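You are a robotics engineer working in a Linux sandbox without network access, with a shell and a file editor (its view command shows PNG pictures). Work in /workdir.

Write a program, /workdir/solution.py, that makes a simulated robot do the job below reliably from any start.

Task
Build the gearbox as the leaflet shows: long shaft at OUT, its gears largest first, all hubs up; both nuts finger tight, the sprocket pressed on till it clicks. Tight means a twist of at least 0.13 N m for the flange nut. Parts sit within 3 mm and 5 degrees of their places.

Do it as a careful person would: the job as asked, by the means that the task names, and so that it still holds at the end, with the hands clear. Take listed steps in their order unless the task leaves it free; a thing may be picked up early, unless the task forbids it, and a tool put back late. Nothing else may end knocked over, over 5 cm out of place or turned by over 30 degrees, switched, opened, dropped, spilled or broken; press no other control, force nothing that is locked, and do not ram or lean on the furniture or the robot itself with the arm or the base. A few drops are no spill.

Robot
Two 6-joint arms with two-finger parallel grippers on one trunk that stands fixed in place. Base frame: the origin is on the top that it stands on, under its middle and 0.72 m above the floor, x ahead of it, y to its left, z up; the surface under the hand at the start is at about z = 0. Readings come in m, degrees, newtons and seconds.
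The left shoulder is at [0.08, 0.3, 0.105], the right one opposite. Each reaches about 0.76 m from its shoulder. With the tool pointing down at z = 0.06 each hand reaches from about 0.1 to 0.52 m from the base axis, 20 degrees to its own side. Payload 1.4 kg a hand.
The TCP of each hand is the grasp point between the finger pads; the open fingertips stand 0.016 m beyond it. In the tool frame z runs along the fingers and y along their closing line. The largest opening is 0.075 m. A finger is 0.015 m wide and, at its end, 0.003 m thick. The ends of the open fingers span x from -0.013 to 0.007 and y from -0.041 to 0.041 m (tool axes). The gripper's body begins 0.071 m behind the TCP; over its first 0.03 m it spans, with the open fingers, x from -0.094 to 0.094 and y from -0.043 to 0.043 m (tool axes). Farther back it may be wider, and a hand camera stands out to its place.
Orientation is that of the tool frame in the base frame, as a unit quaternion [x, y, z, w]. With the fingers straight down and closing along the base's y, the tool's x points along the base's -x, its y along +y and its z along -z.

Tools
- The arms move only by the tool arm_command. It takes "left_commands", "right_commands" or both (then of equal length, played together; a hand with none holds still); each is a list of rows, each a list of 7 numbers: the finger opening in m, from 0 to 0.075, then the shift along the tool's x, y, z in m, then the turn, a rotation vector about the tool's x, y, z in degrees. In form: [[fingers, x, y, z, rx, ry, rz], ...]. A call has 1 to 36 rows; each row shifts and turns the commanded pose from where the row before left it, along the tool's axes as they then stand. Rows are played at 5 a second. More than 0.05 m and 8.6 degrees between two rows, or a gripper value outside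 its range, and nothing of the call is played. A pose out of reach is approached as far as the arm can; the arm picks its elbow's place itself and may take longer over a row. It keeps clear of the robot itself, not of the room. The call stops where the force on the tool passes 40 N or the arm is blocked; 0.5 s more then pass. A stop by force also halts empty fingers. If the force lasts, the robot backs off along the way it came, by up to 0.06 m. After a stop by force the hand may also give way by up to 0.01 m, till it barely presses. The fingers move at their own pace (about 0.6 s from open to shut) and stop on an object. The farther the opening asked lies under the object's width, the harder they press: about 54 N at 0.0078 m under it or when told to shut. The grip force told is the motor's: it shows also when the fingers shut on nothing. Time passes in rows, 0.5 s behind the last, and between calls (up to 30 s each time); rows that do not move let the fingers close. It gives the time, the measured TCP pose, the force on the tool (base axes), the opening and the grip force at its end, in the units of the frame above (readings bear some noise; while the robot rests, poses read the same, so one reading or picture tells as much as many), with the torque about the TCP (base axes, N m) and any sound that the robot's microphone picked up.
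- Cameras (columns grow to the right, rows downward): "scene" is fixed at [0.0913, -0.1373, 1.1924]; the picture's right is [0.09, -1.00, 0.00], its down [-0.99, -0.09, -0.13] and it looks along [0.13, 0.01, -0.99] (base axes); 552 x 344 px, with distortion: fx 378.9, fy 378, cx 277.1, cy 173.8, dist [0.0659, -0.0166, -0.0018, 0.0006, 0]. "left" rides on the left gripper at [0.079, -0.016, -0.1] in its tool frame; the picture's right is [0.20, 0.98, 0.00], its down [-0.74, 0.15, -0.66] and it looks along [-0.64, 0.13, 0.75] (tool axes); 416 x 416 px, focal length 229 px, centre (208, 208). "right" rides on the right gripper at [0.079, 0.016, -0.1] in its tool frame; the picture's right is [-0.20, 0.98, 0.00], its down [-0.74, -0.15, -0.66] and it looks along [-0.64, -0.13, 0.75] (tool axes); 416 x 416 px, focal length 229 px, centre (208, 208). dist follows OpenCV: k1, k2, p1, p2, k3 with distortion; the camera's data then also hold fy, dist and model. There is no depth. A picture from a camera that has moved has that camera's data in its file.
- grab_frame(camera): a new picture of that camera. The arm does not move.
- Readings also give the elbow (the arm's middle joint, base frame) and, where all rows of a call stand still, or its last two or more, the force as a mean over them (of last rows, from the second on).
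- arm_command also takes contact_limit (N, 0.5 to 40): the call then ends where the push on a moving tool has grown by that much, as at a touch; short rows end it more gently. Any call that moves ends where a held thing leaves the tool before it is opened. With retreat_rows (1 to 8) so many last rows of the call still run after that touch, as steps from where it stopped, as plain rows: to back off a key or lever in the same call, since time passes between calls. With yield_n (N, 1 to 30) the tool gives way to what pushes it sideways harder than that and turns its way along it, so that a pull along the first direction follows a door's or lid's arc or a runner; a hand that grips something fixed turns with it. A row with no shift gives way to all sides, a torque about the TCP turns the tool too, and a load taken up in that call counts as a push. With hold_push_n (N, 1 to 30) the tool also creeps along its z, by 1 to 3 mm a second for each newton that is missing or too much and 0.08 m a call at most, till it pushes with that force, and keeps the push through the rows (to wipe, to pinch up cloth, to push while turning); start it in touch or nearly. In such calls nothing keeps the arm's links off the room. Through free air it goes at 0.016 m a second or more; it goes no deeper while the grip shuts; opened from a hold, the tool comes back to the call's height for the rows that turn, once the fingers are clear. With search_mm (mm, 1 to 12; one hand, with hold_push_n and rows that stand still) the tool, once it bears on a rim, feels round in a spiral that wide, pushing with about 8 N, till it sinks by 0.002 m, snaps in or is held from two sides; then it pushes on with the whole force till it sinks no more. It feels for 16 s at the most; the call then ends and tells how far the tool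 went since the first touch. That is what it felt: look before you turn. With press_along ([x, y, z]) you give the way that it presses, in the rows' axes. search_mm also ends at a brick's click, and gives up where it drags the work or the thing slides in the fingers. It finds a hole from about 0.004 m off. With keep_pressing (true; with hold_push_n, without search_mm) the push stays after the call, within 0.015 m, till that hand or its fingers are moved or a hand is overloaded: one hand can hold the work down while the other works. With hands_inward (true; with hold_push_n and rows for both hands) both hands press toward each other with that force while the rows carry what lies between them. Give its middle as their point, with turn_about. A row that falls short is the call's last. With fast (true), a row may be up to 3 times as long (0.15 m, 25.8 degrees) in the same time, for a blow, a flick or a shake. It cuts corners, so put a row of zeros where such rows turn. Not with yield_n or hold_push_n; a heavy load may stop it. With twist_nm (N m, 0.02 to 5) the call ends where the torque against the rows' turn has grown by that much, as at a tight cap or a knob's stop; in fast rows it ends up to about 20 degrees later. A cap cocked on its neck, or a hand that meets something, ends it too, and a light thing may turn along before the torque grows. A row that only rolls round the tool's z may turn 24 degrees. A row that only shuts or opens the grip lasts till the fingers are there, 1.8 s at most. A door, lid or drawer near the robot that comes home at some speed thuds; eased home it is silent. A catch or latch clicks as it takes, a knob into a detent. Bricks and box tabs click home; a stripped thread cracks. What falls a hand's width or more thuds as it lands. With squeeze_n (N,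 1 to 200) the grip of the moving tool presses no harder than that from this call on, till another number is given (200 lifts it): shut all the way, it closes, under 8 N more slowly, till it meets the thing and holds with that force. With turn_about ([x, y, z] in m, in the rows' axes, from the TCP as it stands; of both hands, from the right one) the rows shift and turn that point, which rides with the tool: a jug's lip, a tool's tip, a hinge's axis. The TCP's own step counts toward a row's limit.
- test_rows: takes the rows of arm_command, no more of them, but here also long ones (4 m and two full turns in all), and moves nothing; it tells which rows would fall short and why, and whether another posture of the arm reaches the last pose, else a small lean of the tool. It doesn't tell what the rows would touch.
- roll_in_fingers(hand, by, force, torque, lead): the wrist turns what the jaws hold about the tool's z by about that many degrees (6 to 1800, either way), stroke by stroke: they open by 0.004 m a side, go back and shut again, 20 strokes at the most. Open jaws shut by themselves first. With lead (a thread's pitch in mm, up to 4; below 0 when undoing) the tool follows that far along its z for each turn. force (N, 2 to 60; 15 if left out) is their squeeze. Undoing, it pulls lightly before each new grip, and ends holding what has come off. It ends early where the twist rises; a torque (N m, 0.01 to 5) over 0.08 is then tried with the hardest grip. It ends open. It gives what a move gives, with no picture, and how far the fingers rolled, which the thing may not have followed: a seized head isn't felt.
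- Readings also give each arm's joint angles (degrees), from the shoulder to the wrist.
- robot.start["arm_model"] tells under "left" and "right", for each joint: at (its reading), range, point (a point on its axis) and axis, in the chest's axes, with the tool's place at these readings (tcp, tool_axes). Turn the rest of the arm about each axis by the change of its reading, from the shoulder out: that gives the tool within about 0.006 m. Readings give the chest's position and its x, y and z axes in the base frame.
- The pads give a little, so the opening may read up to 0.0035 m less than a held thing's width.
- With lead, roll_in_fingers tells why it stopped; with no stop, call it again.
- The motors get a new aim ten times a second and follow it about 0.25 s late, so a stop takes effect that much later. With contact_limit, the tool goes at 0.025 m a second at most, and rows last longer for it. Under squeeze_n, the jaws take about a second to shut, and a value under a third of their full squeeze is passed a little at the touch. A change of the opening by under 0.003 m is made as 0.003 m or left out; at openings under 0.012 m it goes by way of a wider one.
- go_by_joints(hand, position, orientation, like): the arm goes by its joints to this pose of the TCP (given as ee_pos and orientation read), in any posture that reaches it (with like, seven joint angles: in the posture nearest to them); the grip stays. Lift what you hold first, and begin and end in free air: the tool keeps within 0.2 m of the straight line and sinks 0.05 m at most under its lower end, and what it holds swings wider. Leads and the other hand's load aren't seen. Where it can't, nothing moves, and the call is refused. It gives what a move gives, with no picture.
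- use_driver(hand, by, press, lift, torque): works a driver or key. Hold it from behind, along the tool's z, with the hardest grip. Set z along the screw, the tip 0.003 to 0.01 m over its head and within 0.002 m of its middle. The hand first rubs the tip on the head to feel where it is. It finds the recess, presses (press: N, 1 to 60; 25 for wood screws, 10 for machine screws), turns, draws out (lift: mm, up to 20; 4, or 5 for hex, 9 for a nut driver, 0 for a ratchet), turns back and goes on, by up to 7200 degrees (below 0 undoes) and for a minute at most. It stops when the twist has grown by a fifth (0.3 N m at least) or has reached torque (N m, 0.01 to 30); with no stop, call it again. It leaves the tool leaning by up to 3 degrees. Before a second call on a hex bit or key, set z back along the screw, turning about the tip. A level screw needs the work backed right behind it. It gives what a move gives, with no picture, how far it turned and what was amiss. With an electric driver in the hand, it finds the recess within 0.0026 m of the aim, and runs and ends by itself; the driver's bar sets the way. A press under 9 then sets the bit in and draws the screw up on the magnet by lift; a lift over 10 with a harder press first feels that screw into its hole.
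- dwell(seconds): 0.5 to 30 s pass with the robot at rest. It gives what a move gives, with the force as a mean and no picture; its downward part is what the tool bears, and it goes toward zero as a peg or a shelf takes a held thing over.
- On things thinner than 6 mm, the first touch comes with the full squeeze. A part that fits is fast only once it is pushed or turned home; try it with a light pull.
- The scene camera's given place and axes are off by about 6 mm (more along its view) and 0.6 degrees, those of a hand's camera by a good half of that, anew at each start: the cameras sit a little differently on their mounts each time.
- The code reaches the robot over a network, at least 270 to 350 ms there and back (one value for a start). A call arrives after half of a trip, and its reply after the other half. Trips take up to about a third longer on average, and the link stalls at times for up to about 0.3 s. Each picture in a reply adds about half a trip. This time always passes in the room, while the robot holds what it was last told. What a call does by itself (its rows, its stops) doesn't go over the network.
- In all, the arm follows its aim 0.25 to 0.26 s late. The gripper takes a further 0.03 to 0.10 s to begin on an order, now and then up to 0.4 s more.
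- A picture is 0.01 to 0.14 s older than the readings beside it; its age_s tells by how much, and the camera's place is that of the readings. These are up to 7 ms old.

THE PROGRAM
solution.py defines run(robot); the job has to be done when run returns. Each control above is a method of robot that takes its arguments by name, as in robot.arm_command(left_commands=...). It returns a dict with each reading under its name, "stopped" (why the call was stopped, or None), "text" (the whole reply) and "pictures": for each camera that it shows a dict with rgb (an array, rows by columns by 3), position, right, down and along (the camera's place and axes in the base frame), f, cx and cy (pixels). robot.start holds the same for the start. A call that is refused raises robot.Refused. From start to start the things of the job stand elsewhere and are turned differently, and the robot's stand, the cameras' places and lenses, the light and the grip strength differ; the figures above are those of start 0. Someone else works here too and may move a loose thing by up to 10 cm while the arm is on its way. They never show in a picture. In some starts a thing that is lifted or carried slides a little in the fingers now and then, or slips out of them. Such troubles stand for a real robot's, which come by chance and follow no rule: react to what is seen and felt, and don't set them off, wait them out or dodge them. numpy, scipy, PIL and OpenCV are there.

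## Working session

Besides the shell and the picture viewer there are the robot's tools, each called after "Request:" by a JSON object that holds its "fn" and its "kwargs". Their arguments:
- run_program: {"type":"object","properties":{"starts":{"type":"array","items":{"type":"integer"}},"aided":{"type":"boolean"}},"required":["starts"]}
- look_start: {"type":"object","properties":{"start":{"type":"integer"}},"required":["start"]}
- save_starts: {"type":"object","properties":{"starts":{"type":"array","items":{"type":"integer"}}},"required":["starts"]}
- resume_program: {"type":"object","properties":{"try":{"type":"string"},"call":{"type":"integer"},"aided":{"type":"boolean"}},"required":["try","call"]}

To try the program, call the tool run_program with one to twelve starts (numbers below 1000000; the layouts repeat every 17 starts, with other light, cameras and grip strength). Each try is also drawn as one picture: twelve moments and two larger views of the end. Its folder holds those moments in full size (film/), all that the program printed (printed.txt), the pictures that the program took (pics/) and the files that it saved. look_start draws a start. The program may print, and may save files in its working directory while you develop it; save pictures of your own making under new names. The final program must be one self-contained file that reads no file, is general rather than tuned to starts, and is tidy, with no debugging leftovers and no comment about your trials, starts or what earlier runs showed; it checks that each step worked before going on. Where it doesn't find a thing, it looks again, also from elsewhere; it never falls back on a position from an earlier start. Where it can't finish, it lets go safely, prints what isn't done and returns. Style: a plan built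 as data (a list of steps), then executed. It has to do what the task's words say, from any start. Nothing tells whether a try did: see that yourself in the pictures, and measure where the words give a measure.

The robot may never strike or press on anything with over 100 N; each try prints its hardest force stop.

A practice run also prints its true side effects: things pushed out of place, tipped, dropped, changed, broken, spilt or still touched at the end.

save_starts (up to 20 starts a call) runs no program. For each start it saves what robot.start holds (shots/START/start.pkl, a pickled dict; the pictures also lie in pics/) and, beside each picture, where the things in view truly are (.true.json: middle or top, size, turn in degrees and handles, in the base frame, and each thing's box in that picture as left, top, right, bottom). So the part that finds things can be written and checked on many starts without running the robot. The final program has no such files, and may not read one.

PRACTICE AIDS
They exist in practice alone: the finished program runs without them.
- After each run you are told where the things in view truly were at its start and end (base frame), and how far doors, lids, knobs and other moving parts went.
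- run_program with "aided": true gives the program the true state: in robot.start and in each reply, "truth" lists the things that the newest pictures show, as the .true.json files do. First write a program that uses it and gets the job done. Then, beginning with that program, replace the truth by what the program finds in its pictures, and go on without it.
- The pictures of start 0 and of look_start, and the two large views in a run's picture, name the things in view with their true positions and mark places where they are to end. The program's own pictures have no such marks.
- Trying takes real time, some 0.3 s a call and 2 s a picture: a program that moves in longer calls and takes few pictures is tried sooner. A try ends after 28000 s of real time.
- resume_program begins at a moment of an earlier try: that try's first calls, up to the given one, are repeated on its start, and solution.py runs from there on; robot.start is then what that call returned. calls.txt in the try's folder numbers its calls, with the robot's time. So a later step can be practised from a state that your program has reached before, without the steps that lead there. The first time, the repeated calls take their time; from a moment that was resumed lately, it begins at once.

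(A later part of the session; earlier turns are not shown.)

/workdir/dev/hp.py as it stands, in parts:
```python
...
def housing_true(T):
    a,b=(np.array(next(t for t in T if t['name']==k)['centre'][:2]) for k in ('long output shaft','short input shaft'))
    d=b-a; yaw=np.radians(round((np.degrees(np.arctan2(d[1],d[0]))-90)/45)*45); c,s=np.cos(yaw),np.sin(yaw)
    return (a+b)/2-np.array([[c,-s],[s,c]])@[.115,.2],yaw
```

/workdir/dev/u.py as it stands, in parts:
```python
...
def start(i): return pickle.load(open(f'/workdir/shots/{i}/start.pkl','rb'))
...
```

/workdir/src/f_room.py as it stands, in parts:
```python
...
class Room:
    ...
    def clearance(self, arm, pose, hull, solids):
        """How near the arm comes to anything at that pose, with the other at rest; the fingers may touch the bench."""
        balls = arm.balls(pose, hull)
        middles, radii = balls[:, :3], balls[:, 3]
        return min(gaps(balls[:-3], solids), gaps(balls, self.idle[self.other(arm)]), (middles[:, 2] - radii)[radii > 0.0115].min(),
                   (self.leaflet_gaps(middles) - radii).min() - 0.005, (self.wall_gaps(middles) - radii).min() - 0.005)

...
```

```bash
cd /workdir && cat src/i_assembly.py; for f in common trace xs x8 x9 build; do echo "#### $f"; cat dev/$f.py; done
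```

```text
# ------------------------------------------------------------------ assembly

SHAFT_FOOT, GEAR_FOOT, SPROCKET_FOOT, NUT_FOOT = 14, 31, 124, POST_TOP + BRIDGE_TALL
CLOSE_FIT = 8 * MM
SLIDE = sigmas_of(1.5, 1.5, 0.7, 1.0)
THREAD_START, PITCH, STROKE, FINGER_TIGHT = 130, 1.5, 60 * DEG, 0.25


def tip_pose(point, yaw, tilt):
    """The tool's pose with the tips of the shut fingers on a point."""
    axes = tool_axes(yaw, tilt)
    return frame(axes, point + (TIP_BEYOND * np.cos(tilt) + TIP_HALF * np.sin(tilt)) * Z - axes @ PINCH)


class Builder(Handler):
    """Fits the parts, with the arm that stands nearer to the housing."""

    @property
    def ahead(self):
        return heading(self.housing.pose[:3, 0])

    def place(self, y, z):
        return carry(self.housing.pose, np.array([0, y, z]) * MM)

    def height(self, thing):
        return (thing.position[2] - self.housing.position[2]) / MM

    def frontal(self, y, z, rise=0.02, sunk=0.0):
        """A berth between the posts, which the tool reaches from the front."""
        return Berth(self.place(y, z), rise, self.ahead + np.arange(-45, 46, 7.5) * DEG, CLOSE_FIT, sunk)

    # ----- moves that the steps share

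    def check_hold(self, *others):
        """Looks how the part now sits in the fingers."""
        part = self.arm.held
        for doubt in (1, 3):
            self.belief.loosen(part.slot, doubt * SLIDE)
            if self.look(self.arm, part, *others)[0]:
                return
        raise Trouble(f"the {part.kind} is not in the fingers as it was taken")

    def line_up(self, held_at, *others):
        """Brings the held part just over its hole or pin; held_at(rise) is the tool's pose that high over it."""
        for _ in range(3):
            self.arm.settle(held_at(5 * MM), 0.8 * MM, 3)
            self.look(self.arm, self.arm.held, *others)
            if length((self.arm.held.position - (held_at(0) @ self.arm.held.local)[:3, 3])[:2]) < 0.7 * MM:
                break

    def approach(self, held_at, *others, over=0.018):
        arm = self.arm
        self.travel(arm, arm.lifted(held_at(0), held_at(over)[2, 3]))
        self.check_hold(*others)
        self.line_up(held_at, *others)

    def push(self, poses, step=2 * MM):
        """Aims through these poses, which the soft arm follows as far as it can; gives the held part's height."""
        self.arm.follow(poses, step, 2)
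        return self.height(self.arm.held)

    def enter(self, held_at, *others, depth=2.5 * MM):
        """Starts the held part that deep into its hole or onto its pin, feeling round if it lands on the rim."""
        def entered(poses, step):
            self.push(poses, step)
            return self.arm.held.position[2] < (held_at(-depth) @ self.arm.held.local)[2, 3]

        for _ in range(3):
            low = held_at(-depth - 5.5 * MM)
            spiral = [shifted(low, min(turns + 2, 16) / 16 * 3 * MM * level(1.05 * turns)) for turns in range(20)]
            if entered([held_at(-depth - 4.5 * MM)], 2 * MM) or entered(spiral + [low], 0.01):
                return
            self.arm.follow([held_at(9 * MM)])
            self.check_hold(*others)
            self.line_up(held_at, *others)
        raise Trouble(f"the {self.arm.held.kind} does not go in")

    def release(self, y, z, sigmas, rise=0.03):
        """Eases off, opens and draws back."""
        arm = self.arm
        arm.follow([shifted(arm.pose, -MM * Z)])
        own = heading(arm.held.pose[:3, 0]) - self.ahead
        self.let_go(arm, self.housing, upright(np.array([0, y, z]) * MM, own), sigmas, CLOSE_FIT)
        arm.follow([arm.lifted(arm.pose, arm.pose[2, 3] + rise * share) for share in (0.5, 1)], 0.015)

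    def lies_home(self, part, y, z, sigmas, within=2.5):
        """Looks whether the part lies level at its place; None if it isn't seen."""
        part.put(self.housing, upright(np.array([0, y, z]) * MM, heading(part.local[:3, 0])), sigmas)
        if not self.look(self.arm, part)[0]:
            return None
        if self.height(part) > z + within or lean_of(part.local) > 3.5 * DEG:
            return False
        part.put(self.housing, upright(np.array([0, y, z]) * MM, heading(part.local[:3, 0])), sigmas_of(0.5, 2, 0.3, 0.3))
        return True

    def press(self, point, grasp, depth):
        """Presses on a point with the tips of the shut fingers."""
        arm, pose = self.arm, tip_pose(point, grasp.yaw, grasp.tilt)
        start, opening, arm.opening = arm.pose, arm.opening, 0.0
        arm.follow([shifted(pose, 0.012 * Z)])
        arm.settle(shifted(pose, 0.006 * Z), MM, 2)
        arm.follow([shifted(pose, -depth * Z)], 3 * MM, 2)
        arm.follow([shifted(pose, 0.012 * Z), start], 0.015)
        arm.set_opening(opening)

    # ----- the steps

    def seat_bearing(self, bearing, y, z):
        grasp = self.fetch(bearing, self.arm, self.frontal(y, 21, sunk=0.008))

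        def held_at(rise):
            return self.holding(self.arm, self.place(y, SEAT_TOP) + rise * Z, grasp.yaw)

        self.approach(held_at)
        self.enter(held_at)
        self.push([held_at(-11 * MM)])
        self.release(y, z, sigmas_of(5, 0, 0.4, 2))
        for attempt in range(6):
            state = self.lies_home(bearing, y, z, sigmas_of(5, 0, 0.4, 2), 1.7)
            if state:
                return
            high = heading(-bearing.pose[:3, 2]) if state is False else self.ahead + attempt * 2.4
            self.press(self.place(y, z + BEARING_TALL + 2) + 13.5 * MM * level(high), grasp, 10 * MM)
        raise Trouble("the bearing does not lie flat in its seat")

    def stand_shaft(self, shaft, y, z):
        grasp = self.fetch(shaft, self.arm, self.frontal(y, z))
        self.arm.follow([shifted(self.arm.pose, 0.022 * Z)], 4 * MM)

        def held_at(rise):
            return self.holding(self.arm, self.place(y, SEAT_FLOOR + BEARING_TALL) + rise * Z, grasp.yaw)

        self.approach(held_at)
        self.enter(held_at)
        for sway in (0, 1, 2):
            home = held_at(-19 * MM)
            rocking = [twisted(home, np.r_[sway * DEG * level(angle), 0, 0, 0]) for angle in range(7 * bool(sway))]
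            if self.push(rocking + [home]) < z + 3:
                return self.release(y, z, sigmas_of(0.5, 0, 0.3, 0.3), 0.07)
        raise Trouble(f"the {shaft.kind} does not go down into its bearing")

    def shaft_at(self, y):
        return self.named("long shaft" if y < 0 else "short shaft")

    def over_shaft(self, shaft, grasp):
        def held_at(rise):
            return self.holding(self.arm, carry(shaft.pose, (shaft.shape.tall + 1.5 * MM) * Z) + rise * Z, grasp.yaw)
        return held_at

    def add_gear(self, gear, y, z):
        """The gear at IN comes first and may slide down the last bit; its partner at OUT is led into mesh."""
        arm, shaft = self.arm, self.shaft_at(y)
        low = z + 6 if y < 0 else max(z + 6, 72)
        grasp = self.fetch(gear, arm, self.frontal(y, low, shaft.shape.tall + (SHAFT_FOOT + 8 - low) * MM))
        self.belief.loosen(shaft.slot, sigmas_of(0.3, 0, 0, 0))
        self.approach(self.over_shaft(shaft, grasp), shaft, over=0.03)
        self.enter(self.over_shaft(shaft, grasp), shaft)
        hull, solids = hull_balls(arm.side, GRIPS[gear.kind].width + CLOSE_FIT), self.solids(gear)
        while low > z + 6 and self.clearance(arm, self.holding(arm, self.place(y, low - 6), grasp.yaw), hull, solids) > 2 * MM:
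            low -= 2
        for _ in range(3):
            self.lower_gear(gear, grasp, y, low)
            self.release(y, z, sigmas_of(2, 0, 0.6, 4))
            if self.lies_home(gear, y, z, sigmas_of(2, 0, 0.6, 4), 3.5):
                return
            arm.settle(grasp_pose(gear.kind, self.place(y, max(self.height(gear), low)), grasp.yaw, grasp.tilt), 1.2 * MM, 4)
            self.close_on(arm, gear)
        raise Trouble(f"the {gear.kind} does not come down to its place")

    def lower_gear(self, gear, grasp, y, low):
        """Pushes the gear down; where tooth meets tooth, lifts it, turns it by part of a tooth and pushes again."""
        def held(height, teeth):
            return self.holding(self.arm, self.place(y, height), grasp.yaw + teeth * 2 * np.pi / TEETH[gear.kind])

        self.arm.follow([held(low + 10, 0)], 0.01, 0)
        last = 0
        for teeth in (0, 1 / 3, -1 / 3, 1 / 6, -1 / 6):
            lifting = [held(low + 9, last), held(low + 9, teeth)] if teeth else []
            if self.push(lifting + [held(low - 6, teeth)], 4 * MM) < low + 0.5:
                return
            last = teeth

    def lay_bridge(self, bridge, y, z):
        arm = self.arm
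        grasp = self.fetch(bridge, arm, Berth(self.place(y, z), 0.012, self.ahead + np.array([-90, 90]) * DEG, CLOSE_FIT, tilts=(0, 31 * DEG)))
        mouth = SHAFT_FOOT + self.shaft_at(-1).shape.tall / MM + 1.5

        def held_at(rise):
            """Lengthwise over the studs, rolled about its length as far as the wrist needs up there."""
            along = level(self.ahead + np.pi / 2)
            goal = upright(self.place(y, mouth) + rise * Z, self.ahead + np.pi * round((heading(bridge_in_hand) + grasp.yaw - self.ahead) / np.pi))
            poses = [twisted(goal, np.r_[-along * roll, 0, 0, 0]) @ inverse(bridge.local) for roll in np.arange(0, 20, 0.5) * DEG]
            return next((pose for pose in poses if arm.slack(pose) > 1.5 * DEG), poses[-1])

        bridge_in_hand = level(heading(bridge.pose[:3, 0]) - yaw_of(arm.pose))
        self.approach(held_at, over=0.016)
        self.enter(held_at)
        for sway in (0, 1, 2):
            home = held_at((z - mouth - 5) * MM)
            rocking = [shifted(home, sway * MM * level(angle)) for angle in range(7 * bool(sway))]
            if self.push([held_at(-depth * MM) for depth in (12, 18, 24) if not sway] + rocking + [home], 3 * MM) < z + 2:
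                break
        self.release(y, z, sigmas_of(1, 0.5, 0.6, 3), 0.02)
        if not self.lies_home(bridge, y, z, sigmas_of(1, 0.5, 0.6, 3)):
            raise Trouble("the bridge does not lie on the posts")

    def start_nut(self, nut, y, z):
        """Sets the nut on its stud and gives it a first turn; returns the grasp."""
        arm = self.arm
        outward = heading(self.place(y, z) - arm.linkage.base)
        grasp = self.fetch(nut, arm, Berth(self.place(y, z + 4), 0.02, np.array([outward]), CLOSE_FIT, tilts=(14 * DEG, 26 * DEG)))

        def held_at(rise):
            return self.holding(arm, self.place(y, STUD_TOP) + rise * Z, outward)

        self.approach(held_at)
        self.enter(held_at, depth=5 * MM)
        self.push([self.holding(arm, self.place(y, THREAD_START - 3), yaw) for yaw in outward - np.linspace(0, STROKE, 9)], 0.04)
        own = heading(nut.pose[:3, 0]) - self.ahead
        self.let_go(arm, self.housing, upright(np.array([0, y, THREAD_START - 0.5]) * MM, own), sigmas_of(1, 3, 0.5, 1), 12 * MM)
        return grasp

    def screw_nut(self, nut, y, z):
        """Turns the nut on, stroke by stroke, until two strokes running end early at the twist of finger tight."""
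        arm, grasp = self.arm, self.start_nut(nut, y, z)
        wide, height, tight = arm.opening, THREAD_START - 0.5, 0

        def arc(first, last, sink):
            yaws = np.linspace(first, last, 2 + int(abs(last - first) / (8 * DEG)))[1:]
            return [grasp_pose("nut", self.place(y, height - sink), yaw, grasp.tilt) for yaw in yaws]

        for stroke in range(40):
            flats = wrap(heading(nut.pose[:3, 0]) + np.pi / 2 - grasp.yaw + 15 * DEG, 60 * DEG) - 15 * DEG
            first = grasp.yaw + STROKE + flats
            rows = arm.rows(arc(grasp.yaw + wrap(yaw_of(arm.pose) - grasp.yaw), first, 0), 0.04) + arm.still()
            arm.opening = 0.0
            arm.play(rows + arm.still())
            gripped, before = abs(arm.width - GRIPS["nut"].width + MM) < 2 * MM, yaw_of(arm.pose)
            stop = arm.play(arm.rows(arc(first, grasp.yaw - STROKE, 1), 0.04) + arm.still(), twist_nm=FINGER_TIGHT)
            turned = wrap(before - yaw_of(arm.pose))
            arm.opening = wide
            arm.play(arm.still())
            height = max(height - PITCH * turned / (2 * np.pi), z - 1)
            nut.put(self.housing, upright(np.array([0, y, height]) * MM, before - turned + np.pi / 2 - self.ahead),
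                    sigmas_of(1, 4 if gripped else 30, 0.5, 1))
            if stop or not gripped or stroke % 4 == 0:
                if self.look(arm, nut)[0]:
                    height = self.height(nut)
            tight = tight + 1 if stop and gripped and height < z + 2 and (not tight or turned < 30 * DEG) else 0
            log('  stroke', stroke, mm(arm.width), gripped, round(turned / DEG), round(height, 1), stop, tight)
            if tight == 2:
                return arm.follow([arm.lifted(arm.pose, arm.pose[2, 3] + 0.03)], 0.015)
        raise Trouble("the nut does not come tight")

    def press_sprocket(self, sprocket, y, z):
        arm, shaft = self.arm, self.shaft_at(y)
        outward = heading(self.place(y, z) - arm.linkage.base)
        grasp = self.fetch(sprocket, arm, Berth(self.place(y, z + 3), 0.025, outward + np.arange(-30, 31, 15) * DEG, CLOSE_FIT))
        self.approach(self.over_shaft(shaft, grasp))
        self.enter(self.over_shaft(shaft, grasp), depth=5 * MM)
        for depth in (0, 6, 12, 18, 24, 30, 36, 42, 48):
            arm.play(arm.rows([self.holding(arm, self.place(y, z - depth), grasp.yaw)], 3 * MM) + arm.still(2))
            log('  press', depth, rel(self, sprocket), arm.force, arm.reply[arm.side + '_torque'], sounds(arm), arm.reply['stopped'], self.look(arm, sprocket), tr(self, sprocket))
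            if sounds(arm) or arm.reply['stopped']:
                log(arm.reply['text'])
                break
        self.release(y, z, sigmas_of(1, 3, 0.5, 2))
        self.lies_home(sprocket, y, z, sigmas_of(1, 3, 0.5, 2))
#### common
# ---------------- dev helpers
import pickle, os, sys, time
np.set_printoptions(precision=2, suppress=True, linewidth=170)
KIND = {'ball bearing': 'bearing', 'short input shaft': 'short shaft', 'long output shaft': 'long shaft', 'bearing bridge': 'bridge', 'flange nut': 'nut', 'drive sprocket': 'sprocket'}
def kind_of(n): return KIND.get(n, n.replace('-hubbed', ''))
class Tap:
    """counts calls and logs replies"""
    def __init__(s, robot, n=0):
        s.r = robot; s.start = robot.start; s.Refused = robot.Refused; s.n = n; s.truth = robot.start.get('truth'); s.f = open('replies.txt', 'a')
    def __getattr__(s, k):
        if k.startswith('__'): raise AttributeError(k)
        def call(**a):
            rep = getattr(s.r, k)(**a); s.n += 1
            if 'truth' in rep: s.truth = rep['truth']
            opts = {x: (y if 'commands' not in x else len(y)) for x, y in a.items()}
            s.f.write(f"{s.n} {k} {opts} " + str({x: y for x, y in rep.items() if x not in ('text', 'pictures', 'truth', 'chest position', 'chest axes') and 'elbow' not in x and (x.split('_')[0] not in SIDES or any(x.split('_')[0] in str(z) for z in (*a, *[v for v in a.values() if isinstance(v, str)])))}) + '\n'); s.f.flush()
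            return rep
        return call
    def __getstate__(s): return {'n': s.n}
    def __setstate__(s, d): s.__dict__.update(d)
def by_truth(room, truth):
    T = {}
    for t in truth: T.setdefault(kind_of(t['name']), []).append(t)
    a, b = (np.array(T[k][0]['centre']) * [1, 1, 0] for k in ('long shaft', 'short shaft'))
    yaw = round((heading(b - a) / DEG - 90) / 45) * 45 * DEG
    room.rack.put(None, upright((a + b) / 2, yaw), sigmas_of(.05, 1, 2, .2))
    h = (a + b) / 2 - turn(yaw * Z) @ [.115, .2, 0]
    room.housing.put(None, upright(h, yaw), sigmas_of(.02, .5, 2, .1))
    room.leaflet.put(None, upright(h + .185 * level(yaw), yaw), sigmas_of(.1, 5, 30, 1))
    for th in room.things[3:]:
        t = T[th.kind].pop()
        th.put(None, upright([*t['centre'][:2], t['foot_top_z'][0]], (t['yaw'] - (90 if th.kind == 'bridge' else 0)) * DEG), sigmas_of(.3, 30 if th.kind in ('nut', 'sprocket') else 2 if th.kind == 'bridge' else 0, 2, .3))
SHOTS = []
_pic, _sight = Room.picture, Room.sight
def pic2(s, arm):
    v = _pic(s, arm); SHOTS.append(dict(n=s.robot.n, side=arm.side, seen=[])); return v
def sight2(s, arm, view, thing, *a):
    r = _sight(s, arm, view, thing, *a)
    SHOTS[-1]['seen'].append((s.things.index(thing), r))
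    SHOTS[-1].update(cam=arm.camera.pose, tool=arm.pose, told=arm.told, width=arm.width, errors=arm.errors.copy(), held=arm.held and s.things.index(arm.held),
                     poses=[t.pose if t.known else None for t in s.things], truth=s.robot.truth)
    return r
Room.picture, Room.sight = pic2, sight2
def save(job, tag):
    class P(pickle.Pickler):
        def persistent_id(s, o):
            if isinstance(o, Shape): return ('shape', next(k for k, v in SHAPES.items() if v is o))
            if isinstance(o, Tap): return ('robot', '')
            if isinstance(o, type) and o.__name__ in globals() and globals()[o.__name__] is o and o.__module__ == Room.__module__: return ('class', o.__name__)
    P(open(f'state_{job.robot.n}_{tag}.pkl', 'wb')).dump(job)
    pickle.dump(SHOTS, open('shots.pkl', 'wb'))
def load(robot, path):
    tap = Tap(robot, int(os.path.basename(path).split('_')[1]))
    class U(pickle.Unpickler):
        def persistent_load(s, p): return SHAPES[p[1]] if p[0] == 'shape' else tap if p[0] == 'robot' else globals()[p[1]]
    return U(open(path, 'rb')).load()
def mm(v): return (np.asarray(v) * 1e3).round(1)
def tw(t): return np.r_[t[:3] / DEG, t[3:] / MM].round(1)
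#### trace
# ---------------- dev trace
_log = open('log.txt', 'a', buffering=1)
def log(*a): print(*a, file=_log)
def rel(room, th): return tw(twist_between(np.eye(4), inverse(room.housing.pose) @ th.pose))
def tr(room, th):
    c = [t for t in room.robot.truth or [] if kind_of(t['name']) == th.kind]
    t = min(c, key=lambda t: length(np.array(t['centre']) - th.position), default=None)
    return t and f"true {mm(t['centre'][:2])} z{mm(t['foot_top_z'])} tilt {t['tilt']} yaw {t['yaw']}"
def traced(cls, name, show):
    fn = getattr(cls, name)
    def wrap_(s, *a, **k):
        try: r = fn(s, *a, **k)
        except Trouble as e:
            if not getattr(e, 'logged', 0): log('   !!', s.robot.n, name, e); e.logged = 1
            raise
        log(f'  {s.robot.n} {name}', show(s, r, *a)); return r
    setattr(cls, name, wrap_)
def sounds(arm): return {k: v for k, v in arm.reply.items() if k not in ('t', 'stopped', 'text', 'pictures', 'truth') and k.split('_')[0] not in SIDES and 'chest' not in k and 'joints allow' not in k} or ''
traced(Room, 'look', lambda s, r, arm, *th: f"{arm.side[0]}{len(SHOTS)} {r} " + (f"{th[0].kind} {rel(s, th[0])} at {mm(th[0].position)} {tr(s, th[0])}" if th else ''))
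traced(Handler, 'close_on', lambda s, r, arm, th: f"{arm.side} {th.kind} w {mm(arm.width)} tilt {np.arccos(min(1, -arm.pose[2, 2])) / DEG:.0f} yaw {yaw_of(arm.pose) / DEG:.0f} at {mm(th.position)}")
traced(Handler, 'put_down', lambda s, r, arm, spot, yaw: f"{mm(spot)}")
traced(Builder, 'push', lambda s, r, poses, *a: f"aim {mm((poses[-1] @ s.arm.held.local)[2, 3])} got {rel(s, s.arm.held)} F {s.arm.force} {sounds(s.arm)}")
traced(Builder, 'press', lambda s, r, p, *a: f"{mm(p - s.housing.position)}")
traced(Builder, 'lies_home', lambda s, r, *a: r)
_play = Arm.play
def play2(s, rows, **o):
    r = _play(s, rows, **o)
    if sounds(s): log('   ~~', s.robot.n, sounds(s))
    return r
Arm.play = play2
#### xs
STEPS = [('bearing', 0, 'seat_bearing', -25, 16.5), ('bearing', 1, 'seat_bearing', 25, 16.5), ('short shaft', 0, 'stand_shaft', 25, 14), ('long shaft', 0, 'stand_shaft', -25, 14)]
STEPS += [(n, 0, 'add_gear', y, 31 + 19 * lv) for n, y, lv in [('small red gear', 25, 0), ('large red gear', -25, 0), ('small yellow gear', 25, 1), ('large yellow gear', -25, 1), ('large blue gear', 25, 2), ('small blue gear', -25, 2), ('large green gear', 25, 3), ('small green gear', -25, 3)]]
STEPS += [('bridge', 0, 'lay_bridge', 0, 110)]
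STEPS += [('nut', 0, 'screw_nut', 88, 121.5), ('nut', 1, 'screw_nut', -88, 121.5), ('sprocket', 0, 'press_sprocket', -25, 122)]
#### x8
def calibrate(room, arm):
    H = room.housing
    room.look(arm)
    yaw = heading(H.position - arm.linkage.base)
    for dx, dy, z, dyaw, tilt in ((-.03, 0, .19, 0, 20), (0, .03, .18, 25, 15), (-.02, -.02, .18, -25, 20)):
        room.travel(arm, frame(tool_axes(yaw + dyaw * DEG, tilt * DEG), H.position + [dx, dy, z])); room.look(arm)
def at(room, y, z): return carry(room.housing.pose, np.array([0, y, z]) * MM)
def named(room, kind, k=0): return [t for t in room.things if t.kind == kind][k]
def relocate(room, th):
    room.robot.grab_frame(camera='scene')
    c = [t for t in room.robot.truth if kind_of(t['name']) == th.kind and t['foot_top_z'][0] < .008]
    others = [o for o in room.things if o.kind == th.kind and o is not th]
    c = [t for t in c if all(length(np.array(t['centre'])[:2] - o.position[:2]) > .015 for o in others)]
    log('relocate', c)
    t = c[0]
    th.put(None, upright([*t['centre'][:2], t['foot_top_z'][0]], (t['yaw'] - (90 if th.kind == 'bridge' else 0)) * DEG), sigmas_of(.3, 30 if th.kind in ('nut', 'sprocket') else 2 if th.kind == 'bridge' else 0, 6, .3))
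def tried(room, fn, th, *a):
    for k in range(3):
        try:
            log('==', th.kind, room.arm.reply['t']); fn(th, *a); save(room, th.kind.replace(' ', '-')); return
        except Trouble as e:
            log('TROUBLE', e)
            if 'left the tool' not in str(e) and 'not where' not in str(e) and 'close on' not in str(e): raise
            for x in room.arms:
                x.held = None; th.known = False; x.set_opening(.06); room.park(x)
            relocate(room, th)
    raise Trouble('gave up')
def run(robot):
    room = Builder(Tap(robot)); by_truth(room, robot.start['truth'])
    try:
        arm = room.arm
        other = next(a for a in room.arms if a is not arm)
        H = room.housing; yaw = heading(H.position - other.linkage.base); room.park(arm)
        for d, dyaw in ((.2, 0), (.17, 20), (.2, -20)):
            room.travel(other, frame(tool_axes(yaw + dyaw * DEG, 25 * DEG), H.position - d * level(yaw) + .19 * Z)); room.look(other, H)
        room.park(other)
        yaw = heading(H.position - arm.linkage.base)
        room.travel(arm, frame(tool_axes(yaw, 20 * DEG), H.position - .06 * level(yaw) + .2 * Z))
        calibrate(room, arm); save(room, 'cal')
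        for kind, k, fn, y, z in STEPS:
            tried(room, getattr(room, fn), named(room, kind, k), y, z)
        room.park(arm)
    except Trouble as e:
        print('ended:', e)
    finally:
        pickle.dump(SHOTS, open('shots.pkl', 'wb'))
#### x9

traced(Scout, 'adopt', lambda s, r, arm, th, pose: f"{th.kind} {s.seen.get(th)} {mm(pose[:2, 3])}")
def report(room):
    T = {}
    for t in room.robot.start.get('truth', []) + ALL: T.setdefault(kind_of(t['name']), []).append(t)
    bad = []
    for th in room.parts:
        d = min((length(np.array(t['centre'][:2]) - th.position[:2]) for t in T.get(th.kind, [])), default=9) if th.known else -1
        if not 0 <= d < .009: bad.append((th.kind, round(d * 1e3), mm(th.position[:2])))
    print('H', mm(room.housing.position[:2]), round(heading(room.housing.pose[:3, 0]) / DEG, 1), 'looks', len(SHOTS), 'bad', bad, 'rests', [round(heading(p[:3, 3] - a.foot) / DEG) for a, p in room.rests.items()])
ALL = []
_look = Room.look
def look3(s, *a):
    r = _look(s, *a); ALL.extend(s.robot.truth or []); return r
Room.look = look3
def run(robot):
    room = Builder(Tap(robot))
    try:
        room.survey(); report(room); save(room, 'survey')
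    except Trouble as e:
        print('ended:', e)
    finally:
        pickle.dump(SHOTS, open('shots.pkl', 'wb'))
#### build
import glob,sys
src=''.join(open(f).read() for f in sorted(glob.glob('/workdir/src/*.py')))
open('/workdir/dev/core.py','w').write(src)
out=src+''.join('\n\n'+open('/workdir/dev/'+t).read() for t in sys.argv[1:])
open('/workdir/solution.py','w').write(out)
```

```bash
cd /workdir && sed -i 's/(self.wall_gaps(middles) - radii).min() - 0.005)/(self.wall_gaps(middles) - radii).min() - 0.025)/' src/f_room.py && cat dev/fake.py dev/fk.sh dev/hp.py dev/off.py && cat dev/sh.py
```

```text
"""kinematic stand-in for the robot: checks the planner on all layouts"""
from off import *
import u, time
os.makedirs('/tmp/fk',exist_ok=True); os.chdir('/tmp/fk'); M=env('common.py','xs.py'); globals().update({k:v for k,v in vars(M).items() if not k.startswith('__')})
class Fake:
    Refused=RuntimeError
    def __init__(s,i):
        s.start=u.start(i); s.start['truth']=fulltruth(i); s.t=0; s.n=0; s.truth=s.start['truth']
        s.L={k:Linkage(s.start,k) for k in SIDES}
        s.P={k:frame(Rotation.from_quat(s.start[k+'_orientation']).as_matrix(),s.start[k+'_ee_pos']) for k in SIDES}
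    def arm_command(s,**a):
        side='left' if 'left_commands' in a else 'right'; rows=a[side+'_commands']; stop=None
        for r in rows:
            p=s.P[side]@frame(turn(np.array(r[4:])*DEG),r[1:4]); s.t+=.2
            if s.L[side].slack(s.L[side].solve(p))<-.5*DEG: stop='out of reach %s'%(s.L[side].solve(p)/DEG).round(); break
            s.P[side]=p
        s.t+=.9; s.n+=1; p=s.P[side]
        return {'stopped':stop,side+'_width':rows[-1][0] or s.w,side+'_orientation':Rotation.from_matrix(p[:3,:3]).as_quat(),side+'_ee_pos':p[:3,3],side+'_contact_force':[0,0,0]}
def fulltruth(i):
    import json
    T=json.load(open('/workdir/dev/layouts.json'))
    return T[str(i)]
def trial(i,seed):
    rb=Fake(i); room=Builder(rb); by_truth(room,rb.truth); rng=np.random.default_rng(seed)
    for a in room.arms:
        if seed: a.errors[0]=rng.normal(0,2.8,6)*DEG; a.correct(np.zeros(24))
    picks=[]
    def look(arm,*th): rb.t+=.4; return [True]*len(th)
    room.look=look
    co=room.close_on
    def close(arm,th): rb.w=GRIPS[th.kind].width; picks.append('%s%d'%(arm.side[0],np.arccos(min(1,-arm.pose[2,2]))/DEG+.5)); co(arm,th)
    room.close_on=close
    out=[]; t0=time.process_time()
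    for kind,k,fn,y,z in STEPS:
        th=[t for t in room.things if t.kind==kind][k]; picks.clear()
        try: getattr(room,fn)(th,y,z); out.append('+'.join(picks))
        except Trouble as e:
            out.append('[%s %s: %s]'%(kind,mm(th.position[:2]),str(e)[:70]))
            for a in room.arms: a.held=None
            th.put(room.housing,upright(np.array([0,y,z])*MM),sigmas_of(1,1,1,1))
            for a in room.arms:
                p=rb.P[a.side]=frame(tool_axes(0,20*DEG),a.linkage.base*[1,1,0]+[.2,0,.22]); a.read(p); a.aim=p
    print(i,seed,'t=%d cpu=%d'%(rb.t,time.process_time()-t0),' '.join(out),flush=True)
if __name__=='__main__':
    for i in eval(sys.argv[1]): trial(i,int(sys.argv[2]) and int(sys.argv[2])*100+i)
#!/bin/bash
cd /workdir/dev; export OMP_NUM_THREADS=1 OPENBLAS_NUM_THREADS=1; (timeout 550 python fake.py "range(0,17,2)" $1 > /tmp/f0.txt 2>&1 & timeout 550 python fake.py "range(1,17,2)" $1 > /tmp/f1.txt 2>&1; wait); cat /tmp/f0.txt /tmp/f1.txt
import u,numpy as np,json
LAY=json.load(open('/workdir/dev/layouts.json'))
def housing_true(T):
    a,b=(np.array(next(t for t in T if t['name']==k)['centre'][:2]) for k in ('long output shaft','short input shaft'))
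    d=b-a; yaw=np.radians(round((np.degrees(np.arctan2(d[1],d[0]))-90)/45)*45); c,s=np.cos(yaw),np.sin(yaw)
    return (a+b)/2-np.array([[c,-s],[s,c]])@[.115,.2],yaw
import sys,os;sys.path.insert(0,'/workdir/dev')
import numpy as np
def env(*tails):
    import glob
    src=''.join(open(f).read() for f in sorted(glob.glob('/workdir/src/*.py')))
    src+=''.join('\n\n'+open('/workdir/dev/'+t).read() for t in tails)
    import types
    m=types.ModuleType('sol'); sys.modules['sol']=m
    open('/tmp/sol_env.py','w').write(src)
    exec(compile(src,'/tmp/sol_env.py','exec'),m.__dict__); return m
class Null:
    start={}; Refused=Exception
"""sh.py run:idx[:thing] ... -> mosaic of hand pictures with overlays"""
from off import *
import u,pickle,glob,cv2
os.chdir('/tmp'); globals().update({k:v for k,v in vars(env()).items() if not k.startswith('__')})
_c={}
def shots(run):
    if run not in _c:
        d='/workdir/runs/'+run
        S=pickle.load(open(d+'/shots.pkl','rb'))
        fs=sorted([f for f in glob.glob(d+'/pics/*.png') if 'scene' not in f and '/000_' not in f],key=lambda f:int(os.path.basename(f).split('_')[0]))
        assert len(fs)==len(S),(len(fs),len(S))
        for s,f in zip(S,fs): s['file']=f
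        _c[run]=S
    return _c[run]
def viewof(s):
    p=u.loadpic(s['file']); v=View(p); v.pose=s['cam']; v.hide_gripper(s['tool'],s['width']); v.rgb=p['rgb']; return v
def solids_of(s,*but):
    out=[]
    for k,p in enumerate(s['poses']):
        if p is None or k in but: continue
        t=Thing(Belief(),KINDS[k]); t.local=p; out.append(t.solids())
    return np.vstack(out)
def draw(s,ks,half=60,scale=4,poses=None,lines=True):
    v=viewof(s); poses=poses or s['poses']
    c=np.int32(v.project(carry(poses[ks[0]],[0,0,SHAPES[KINDS[ks[0]]].tall/2 if SHAPES[KINDS[ks[0]]].solids else 0]))) if half<208 else np.array([208,208])
    c=np.clip(c,half,416-half); o=c-half
    im=cv2.resize(v.rgb[o[1]:o[1]+2*half,o[0]:o[0]+2*half],None,fx=scale,fy=scale,interpolation=cv2.INTER_CUBIC)
    im=np.uint8(255*(im/255.)**.8)
    if lines:
      for k in ks:
        px=Outline(v,SHAPES[KINDS[k]],poses[k],solids_of(s,k)).lay(np.zeros(6))[0]
        for p in px: cv2.circle(im,tuple(np.int32((p-o)*scale)),1,(0,255,255) if k else (255,0,255),-1)
    return im
if __name__=='__main__':
    n,half,scale=int(sys.argv[1]),int(sys.argv[2]),float(sys.argv[3]); ims=[]
    for a in sys.argv[4:]:
        run,i,*k=a.split(':'); s=shots(run)[int(i)-1]
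        ks=[int(x) for x in k if x!='n'] or [x for x,_ in s['seen'][1:2]]+[0]
        ims.append(draw(s,ks,half,scale,lines='n' not in k))
    u.mosaic(ims,n)
```

```bash
cd /workdir/dev && python -c "
import u,hp,numpy as np
for i in (9,13,14):
    s=u.start(i); H,y=hp.housing_true(hp.LAY[str(i)]); n=np.array([np.cos(y),np.sin(y)])
    print(i,H.round(3),[ (np.round(s[k+'_ee_pos'],3), round((np.array(s[k+'_ee_pos'][:2])-H)@n,3), np.round(s[k+'_orientation'],2)) for k in ('left','right')])
" && cd .. && python dev/build.py common.py trace.py xs.py x9.py
```

```text
9 [0.392 0.117] [(array([0.399, 0.297, 0.114]), np.float64(-0.123), array([ 0.,  1., -0., -0.])), (array([ 0.307, -0.297,  0.18 ]), np.float64(0.232), array([0.  , 0.97, 0.  , 0.25]))]
13 [ 0.378 -0.173] [(array([0.298, 0.243, 0.121]), np.float64(0.238), array([ 0.,  1., -0., -0.])), (array([ 0.397, -0.296,  0.122]), np.float64(-0.073), array([ 0.  ,  1.  ,  0.  , -0.01]))]
14 [0.322 0.117] [(array([0.397, 0.296, 0.122]), np.float64(-0.074), array([ 0.  ,  1.  , -0.  , -0.01])), (array([ 0.308, -0.297,  0.18 ]), np.float64(0.283), array([0.  , 0.97, 0.  , 0.25]))]
```

Request:
{"fn": "run_program", "kwargs": {"starts": [14,13,9,1,8,0], "aided": true}}

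```text
start 14: the program ran to its end; ended at 95 s after 32 calls; force stops 0; side effects: none; picture: runs/017_start14/film.png
truly, at the start (base frame, m): ball bearing middle [0.498, 0.456, 0.006], turned 122.0 degrees; short input shaft middle [0.564, 0.197, 0.059], turned -135.0 degrees; ball bearing middle [0.647, 0.392, 0.006], turned -17.0 degrees; long output shaft middle [0.525, 0.157, 0.07], turned -135.0 degrees; small red-hubbed gear middle [0.361, 0.279, 0.01], turned 77.0 degrees; large red-hubbed gear middle [-0.087, 0.081, 0.01], turned -71.0 degrees; small yellow-hubbed gear middle [0.532, 0.37, 0.01], turned 152.0 degrees; large yellow-hubbed gear middle [0.1, 0.126, 0.01], turned -53.0 degrees; large blue-hubbed gear middle [0.421, 0.362, 0.01], turned 38.0 degrees; small blue-hubbed gear middle [0.163, -0.141, 0.01], turned 148.0 degrees; large green-hubbed gear middle [0.458, 0.249, 0.01], turned 97.0 degrees; small green-hubbed gear middle [0.162, 0.002, 0.01], turned -56.0 degrees; bearing bridge middle [0.229, 0.352, 0.006], turned -16.0 degrees; flange nut middle [0.117, 0.044, 0.006], turned -80.0 degrees; flange nut middle [0.208, 0.143, 0.006], turned -159.0 degrees; drive sprocket middle [0.327, -0.053, 0.008], turned -83.0 degrees
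truly, at the end (base frame, m): ball bearing middle [0.498, 0.456, 0.006], turned 122.0 degrees; short input shaft middle [0.564, 0.197, 0.059], turned -135.0 degrees; ball bearing middle [0.647, 0.392, 0.006], turned -17.0 degrees; long output shaft middle [0.525, 0.157, 0.07], turned -135.0 degrees; small red-hubbed gear middle [0.361, 0.279, 0.01], turned 77.0 degrees; large red-hubbed gear middle [-0.087, 0.081, 0.01], turned -71.0 degrees; small yellow-hubbed gear middle [0.532, 0.37, 0.01], turned 152.0 degrees; large yellow-hubbed gear middle [0.1, 0.126, 0.01], turned -53.0 degrees; large blue-hubbed gear middle [0.421, 0.362, 0.01], turned 38.0 degrees; small blue-hubbed gear middle [0.163, -0.141, 0.01], turned 148.0 degrees; large green-hubbed gear middle [0.458, 0.249, 0.01], turned 97.0 degrees; small green-hubbed gear middle [0.162, 0.002, 0.01], turned -56.0 degrees; bearing bridge middle [0.229, 0.352, 0.006], turned -16.0 degrees; flange nut middle [0.117, 0.044, 0.006], turned -80.0 degrees; flange nut middle [0.208, 0.143, 0.006], turned -159.0 degrees; drive sprocket middle [0.327, -0.053, 0.008], turned -83.0 degrees
ended: no free way for the right arm

start 13: the program ran to its end; ended at 202 s after 65 calls; force stops 0; side effects: none; picture: runs/017_start13/film.png
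truly, at the start (base frame, m): ball bearing middle [0.34, 0.162, 0.006], turned -58.0 degrees; short input shaft middle [0.298, 0.069, 0.059], turned -45.0 degrees; ball bearing middle [0.111, 0.141, 0.006], turned -146.0 degrees; long output shaft middle [0.338, 0.03, 0.07], turned -45.0 degrees; small red-hubbed gear middle [0.178, -0.178, 0.01], turned 73.0 degrees; large red-hubbed gear middle [0.477, -0.555, 0.01], turned 172.0 degrees; small yellow-hubbed gear middle [0.142, 0.032, 0.01], turned 110.0 degrees; large yellow-hubbed gear middle [0.417, -0.458, 0.01], turned 87.0 degrees; large blue-hubbed gear middle [0.109, -0.076, 0.01], turned -76.0 degrees; small blue-hubbed gear middle [0.645, -0.394, 0.01], turned -56.0 degrees; large green-hubbed gear middle [0.274, -0.022, 0.01], turned -39.0 degrees; small green-hubbed gear middle [0.556, -0.35, 0.01], turned -29.0 degrees; bearing bridge middle [0.323, -0.283, 0.006], turned 137.0 degrees; flange nut middle [0.62, -0.187, 0.006], turned 151.0 degrees; drive sprocket middle [0.536, -0.208, 0.008], turned -71.0 degrees; leaflet middle [0.599, 0.028, 0.133], turned -46.0 degrees
truly, at the end (base frame, m): ball bearing middle [0.34, 0.162, 0.006], turned -58.0 degrees; short input shaft middle [0.298, 0.069, 0.059], turned -45.0 degrees; ball bearing middle [0.111, 0.141, 0.006], turned -146.0 degrees; long output shaft middle [0.338, 0.03, 0.07], turned -45.0 degrees; small red-hubbed gear middle [0.178, -0.178, 0.01], turned 73.0 degrees; large red-hubbed gear middle [0.477, -0.555, 0.01], turned 172.0 degrees; small yellow-hubbed gear middle [0.142, 0.032, 0.01], turned 110.0 degrees; large yellow-hubbed gear middle [0.417, -0.458, 0.01], turned 87.0 degrees; large blue-hubbed gear middle [0.109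, -0.076, 0.01], turned -76.0 degrees; small blue-hubbed gear middle [0.645, -0.394, 0.01], turned -56.0 degrees; large green-hubbed gear middle [0.274, -0.022, 0.01], turned -39.0 degrees; small green-hubbed gear middle [0.556, -0.35, 0.01], turned -29.0 degrees; bearing bridge middle [0.323, -0.283, 0.006], turned 137.0 degrees; flange nut middle [0.247, -0.288, 0.006], turned 68.0 degrees; flange nut middle [0.62, -0.187, 0.006], turned 151.0 degrees; drive sprocket middle [0.536, -0.208, 0.008], turned -71.0 degrees
H [ 370.9 -173. ] 45.1 looks 25 bad [('bearing', 10, array([101.8, 143.7])), ('nut', 333, array([141.5,  28. ])), ('small yellow gear', -1000, array([0., 0.]))] rests [5, -85]

start 9: the program ran to its end; ended at 157 s after 45 calls; force stops 0; side effects: none; picture: runs/017_start9/film.png
truly, at the start (base frame, m): ball bearing middle [0.823, 0.235, 0.006], turned -177.0 degrees; short input shaft middle [0.635, 0.197, 0.059], turned -135.0 degrees; ball bearing middle [0.69, 0.345, 0.006], turned -44.0 degrees; long output shaft middle [0.595, 0.157, 0.07], turned -135.0 degrees; small red-hubbed gear middle [0.375, 0.416, 0.01], turned 178.0 degrees; large red-hubbed gear middle [0.105, 0.148, 0.01], turned 61.0 degrees; small yellow-hubbed gear middle [0.464, 0.335, 0.01], turned -87.0 degrees; large yellow-hubbed gear middle [0.211, 0.175, 0.01], turned -48.0 degrees; large blue-hubbed gear middle [0.467, 0.485, 0.01], turned 86.0 degrees; small blue-hubbed gear middle [0.265, -0.14, 0.01], turned 86.0 degrees; large green-hubbed gear middle [0.517, 0.248, 0.01], turned 164.0 degrees; small green-hubbed gear middle [0.317, -0.049, 0.01], turned 35.0 degrees; bearing bridge middle [0.278, 0.296, 0.006], turned -82.0 degrees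; flange nut middle [0.16, -0.018, 0.006], turned -134.0 degrees; flange nut middle [0.237, -0.071, 0.006], turned -26.0 degrees; drive sprocket middle [0.194, -0.229, 0.008], turned 167.0 degrees
truly, at the end (base frame, m): ball bearing middle [0.823, 0.235, 0.006], turned -177.0 degrees; ball bearing middle [0.69, 0.345, 0.006], turned -44.0 degrees; small red-hubbed gear middle [0.375, 0.416, 0.01], turned 178.0 degrees; large red-hubbed gear middle [0.105, 0.148, 0.01], turned 61.0 degrees; small yellow-hubbed gear middle [0.464, 0.335, 0.01], turned -87.0 degrees; large yellow-hubbed gear middle [0.211, 0.175, 0.01], turned -48.0 degrees; large blue-hubbed gear middle [0.467, 0.485, 0.01], turned 86.0 degrees; small blue-hubbed gear middle [0.265, -0.14, 0.01], turned 86.0 degrees; large green-hubbed gear middle [0.517, 0.248, 0.01], turned 164.0 degrees; small green-hubbed gear middle [0.317, -0.049, 0.01], turned 35.0 degrees; bearing bridge middle [0.278, 0.296, 0.006], turned -82.0 degrees; flange nut middle [0.16, -0.018, 0.006], turned -134.0 degrees; flange nut middle [0.237, -0.071, 0.006], turned -26.0 degrees; drive sprocket middle [0.194, -0.229, 0.008], turned 167.0 degrees; leaflet middle [0.503, -0.148, 0.133], turned -132.0 degrees
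ended: no free way for the right arm

start 1: the program ran to its end; ended at 231 s after 69 calls; force stops 0; side effects: none; picture: runs/017_start1/film.png
truly, at the start (base frame, m): ball bearing middle [0.493, 0.189, 0.006], turned -162.0 degrees; short input shaft middle [0.51, -0.012, 0.059], turned -90.0 degrees; ball bearing middle [0.519, -0.181, 0.006], turned 48.0 degrees; long output shaft middle [0.51, -0.068, 0.07], turned -90.0 degrees; small red-hubbed gear middle [0.175, -0.01, 0.01], turned 73.0 degrees; large red-hubbed gear middle [0.341, -0.628, 0.01], turned -23.0 degrees; small yellow-hubbed gear middle [0.393, 0.052, 0.01], turned -96.0 degrees; large yellow-hubbed gear middle [0.257, -0.534, 0.01], turned 89.0 degrees; large blue-hubbed gear middle [0.309, 0.111, 0.01], turned 17.0 degrees; small blue-hubbed gear middle [0.357, -0.54, 0.01], turned 82.0 degrees; large green-hubbed gear middle [0.311, -0.088, 0.01], turned -148.0 degrees; small green-hubbed gear middle [0.424, -0.461, 0.01], turned -119.0 degrees; bearing bridge middle [0.279, -0.306, 0.006], turned 102.0 degrees; flange nut middle [0.482, -0.261, 0.006], turned 174.0 degrees; flange nut middle [0.407, -0.38, 0.006], turned -158.0 degrees; drive sprocket middle [0.492, -0.382, 0.008], turned -9.0 degrees
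truly, at the end (base frame, m): ball bearing middle [0.493, 0.189, 0.006], turned -162.0 degrees; short input shaft middle [0.51, -0.012, 0.059], turned -90.0 degrees; ball bearing middle [0.519, -0.181, 0.006], turned 48.0 degrees; long output shaft middle [0.51, -0.068, 0.07], turned -90.0 degrees; small red-hubbed gear middle [0.175, -0.01, 0.01], turned 73.0 degrees; large red-hubbed gear middle [0.341, -0.628, 0.01], turned -23.0 degrees; small yellow-hubbed gear middle [0.393, 0.052, 0.01], turned -96.0 degrees; large yellow-hubbed gear middle [0.257, -0.534, 0.01], turned 89.0 degrees; large blue-hubbed gear middle [0.309, 0.111, 0.01], turned 17.0 degrees; small blue-hubbed gear middle [0.357, -0.54, 0.01], turned 82.0 degrees; large green-hubbed gear middle [0.311, -0.088, 0.01], turned -148.0 degrees; small green-hubbed gear middle [0.424, -0.461, 0.01], turned -119.0 degrees; bearing bridge middle [0.279, -0.306, 0.006], turned 102.0 degrees; flange nut middle [0.482, -0.261, 0.006], turned 174.0 degrees; drive sprocket middle [0.492, -0.382, 0.008], turned -9.0 degrees; points carton middle [0.155, 0.7, 0.01], turned -82.0 degrees
H [ 402.3 -226. ] 1.9 looks 25 bad [('long shaft', 19, array([512.2, -49.5])), ('short shaft', 19, array([510.3,   6.8])), ('bridge', 13, array([ 288. , -296.2])), ('sprocket', 20, array([ 504.3, -365.7])), ('bearing', 21, array([486.4, 209.3])), ('bearing', 20, array([ 525.1, -162.3])), ('nut', 19, array([ 419.6, -365.7])), ('nut', 331, array([404.7,  60.4])), ('large red gear', 22, array([ 359.7, -616.6])), ('small yellow gear', -1000, array([0., 0.])), ('large yellow gear', 17, array([ 272.4, -526.7])), ('small blue gear', 20, array([ 373.6, -528.9])), ('small green gear', 20, array([ 439.1, -447.1])), ('large green gear', 11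, array([321.5, -84.5]))] rests [85, -85]

start 8: the program ran to its end; ended at 263 s after 81 calls; force stops 0; side effects: none; picture: runs/017_start8/film.png
truly, at the start (base frame, m): ball bearing middle [0.516, 0.235, 0.006], turned -165.0 degrees; short input shaft middle [0.51, 0.388, 0.059], turned -90.0 degrees; ball bearing middle [0.404, 0.345, 0.006], turned -112.0 degrees; long output shaft middle [0.51, 0.332, 0.07], turned -90.0 degrees; small red-hubbed gear middle [0.225, 0.36, 0.01], turned -116.0 degrees; large red-hubbed gear middle [0.284, -0.083, 0.01], turned -109.0 degrees; small yellow-hubbed gear middle [0.351, 0.458, 0.01], turned -151.0 degrees; large yellow-hubbed gear middle [0.118, 0.013, 0.01], turned 79.0 degrees; large blue-hubbed gear middle [0.232, 0.447, 0.01], turned 46.0 degrees; small blue-hubbed gear middle [0.39, -0.068, 0.01], turned -39.0 degrees; large green-hubbed gear middle [0.306, 0.308, 0.01], turned -87.0 degrees; small green-hubbed gear middle [0.379, 0.014, 0.01], turned 134.0 degrees; bearing bridge middle [0.25, 0.132, 0.006], turned 82.0 degrees; flange nut middle [0.512, 0.111, 0.006], turned -123.0 degrees; flange nut middle [0.559, 0.127, 0.006], turned 4.0 degrees; drive sprocket middle [0.555, -0.238, 0.008], turned 158.0 degrees
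truly, at the end (base frame, m): ball bearing middle [0.516, 0.235, 0.006], turned -165.0 degrees; short input shaft middle [0.51, 0.388, 0.059], turned -90.0 degrees; ball bearing middle [0.404, 0.345, 0.006], turned -112.0 degrees; long output shaft middle [0.51, 0.332, 0.07], turned -90.0 degrees; small red-hubbed gear middle [0.225, 0.36, 0.01], turned -116.0 degrees; small yellow-hubbed gear middle [0.351, 0.458, 0.01], turned -151.0 degrees; large yellow-hubbed gear middle [0.118, 0.013, 0.01], turned 79.0 degrees; large blue-hubbed gear middle [0.232, 0.447, 0.01], turned 46.0 degrees; large green-hubbed gear middle [0.306, 0.308, 0.01], turned -87.0 degrees; bearing bridge middle [0.25, 0.132, 0.006], turned 82.0 degrees; leaflet middle [0.688, 0.175, 0.133], turned -90.0 degrees; clogged filter element middle [0.365, -0.805, 0.038], turned -90.0 degrees
H [387.1 164.8] 1.6 looks 31 bad [('long shaft', 15, array([498.1, 340.9])), ('short shaft', 16, array([496.4, 397.1])), ('bearing', 14, array([391.4, 350.5])), ('bearing', 12, array([507.3, 243.6])), ('nut', 10, array([506.5, 119.2])), ('nut', 15, array([551.4, 140.1])), ('small red gear', 14, array([210.5, 360.6])), ('small yellow gear', -1000, array([0., 0.])), ('large blue gear', 19, array([213.6, 450.6])), ('large green gear', 12, array([294.1, 311.1]))] rests [85, -85]

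start 0: the program ran to its end; ended at 103 s after 36 calls; force stops 0; side effects: none; picture: runs/017_start0/film.png
truly, at the start (base frame, m): ball bearing middle [0.138, -0.089, 0.006], turned 146.0 degrees; short input shaft middle [0.51, -0.012, 0.059], turned -90.0 degrees; ball bearing middle [0.554, 0.088, 0.006], turned -179.0 degrees; long output shaft middle [0.51, -0.068, 0.07], turned -90.0 degrees; small red-hubbed gear middle [0.29, -0.09, 0.01], turned 106.0 degrees; large red-hubbed gear middle [0.261, -0.633, 0.01], turned -132.0 degrees; small yellow-hubbed gear middle [0.412, 0.07, 0.01], turned -113.0 degrees; large yellow-hubbed gear middle [0.263, -0.487, 0.01], turned -93.0 degrees; large blue-hubbed gear middle [0.262, 0.068, 0.01], turned -47.0 degrees; small blue-hubbed gear middle [0.391, -0.546, 0.01], turned 4.0 degrees; large green-hubbed gear middle [0.368, -0.06, 0.01], turned 171.0 degrees; bearing bridge middle [0.203, -0.227, 0.006], turned -177.0 degrees; flange nut middle [0.435, -0.643, 0.006], turned -104.0 degrees; flange nut middle [0.507, -0.222, 0.006], turned 146.0 degrees; drive sprocket middle [0.524, -0.556, 0.008], turned -89.0 degrees; leaflet middle [0.658, -0.233, 0.133], turned -97.0 degrees
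truly, at the end (base frame, m): ball bearing middle [0.138, -0.089, 0.006], turned 146.0 degrees; short input shaft middle [0.51, -0.012, 0.059], turned -90.0 degrees; ball bearing middle [0.554, 0.088, 0.006], turned -179.0 degrees; long output shaft middle [0.51, -0.068, 0.07], turned -90.0 degrees; small red-hubbed gear middle [0.29, -0.09, 0.01], turned 106.0 degrees; large red-hubbed gear middle [0.261, -0.633, 0.01], turned -132.0 degrees; small yellow-hubbed gear middle [0.412, 0.07, 0.01], turned -113.0 degrees; large yellow-hubbed gear middle [0.263, -0.487, 0.01], turned -93.0 degrees; large blue-hubbed gear middle [0.262, 0.068, 0.01], turned -47.0 degrees; small blue-hubbed gear middle [0.391, -0.546, 0.01], turned 4.0 degrees; large green-hubbed gear middle [0.368, -0.06, 0.01], turned 171.0 degrees; small green-hubbed gear middle [0.247, -0.325, 0.01], turned -58.0 degrees; bearing bridge middle [0.203, -0.227, 0.006], turned -177.0 degrees; flange nut middle [0.435, -0.643, 0.006], turned -104.0 degrees; flange nut middle [0.507, -0.222, 0.006], turned 146.0 degrees; drive sprocket middle [0.524, -0.556, 0.008], turned -89.0 degrees
H [ 395.9 -237.6] 1.1 looks 14 bad [] rests [85, -85]
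```

```bash
cd /workdir && for s in 14 9; do echo == $s; cut -c1-170 runs/017_start$s/log.txt | tail -8; done; grep -h "adopt nut\|adopt small yellow" runs/017_start{13,1,8}/log.txt | head -20
```

```text
== 14
  28 adopt small green gear True [146.8   3.3]
  28 adopt nut True [102.8  47.3]
  28 adopt sprocket True [312.8 -50.7]
  28 adopt large yellow gear True [ 86.8 125.3]
  30 look r12 [] 
  30 adopt nut True [102.3  49.4]
   ~~ 31 {'right hand out of reach, approached as far as the arm can': "row 21 (row 21: the arm would meet the robot's body; short by 0.006 m and 5.0 degrees)"}
   ~~ 32 {'right hand out of reach, approached as far as the arm can': "row 1 (row 1: the arm would meet the robot's body; short by 0.022 m and 7.0 degrees)"}
== 9
  38 look r16 [] 
  38 adopt sprocket True [ 193.1 -222.7]
  41 look r17 [] 
  43 look r18 [] 
  43 adopt nut True [150.9 -13.4]
  43 adopt long shaft True [586.9 172.6]
  45 look r19 [] 
  45 adopt bridge True [268.4 300.5]
  23 adopt nut None [ 407.9 -454.3]
  29 adopt nut True [ 613.  -185.3]
  34 adopt nut True [135.6  31.9]
  41 adopt nut None [ 613.8 -193.2]
  27 adopt nut True [ 418.8 -365.2]
  31 adopt nut None [ 491.3 -243.5]
  36 adopt nut True [400.1  73.1]
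  54 adopt nut None [ 490.4 -244.8]
  27 adopt nut True [507.3 125.1]
  27 adopt nut True [553.3 143.1]
  60 adopt nut True [553.2 136.3]
  60 adopt nut None [507.2 120.3]
```

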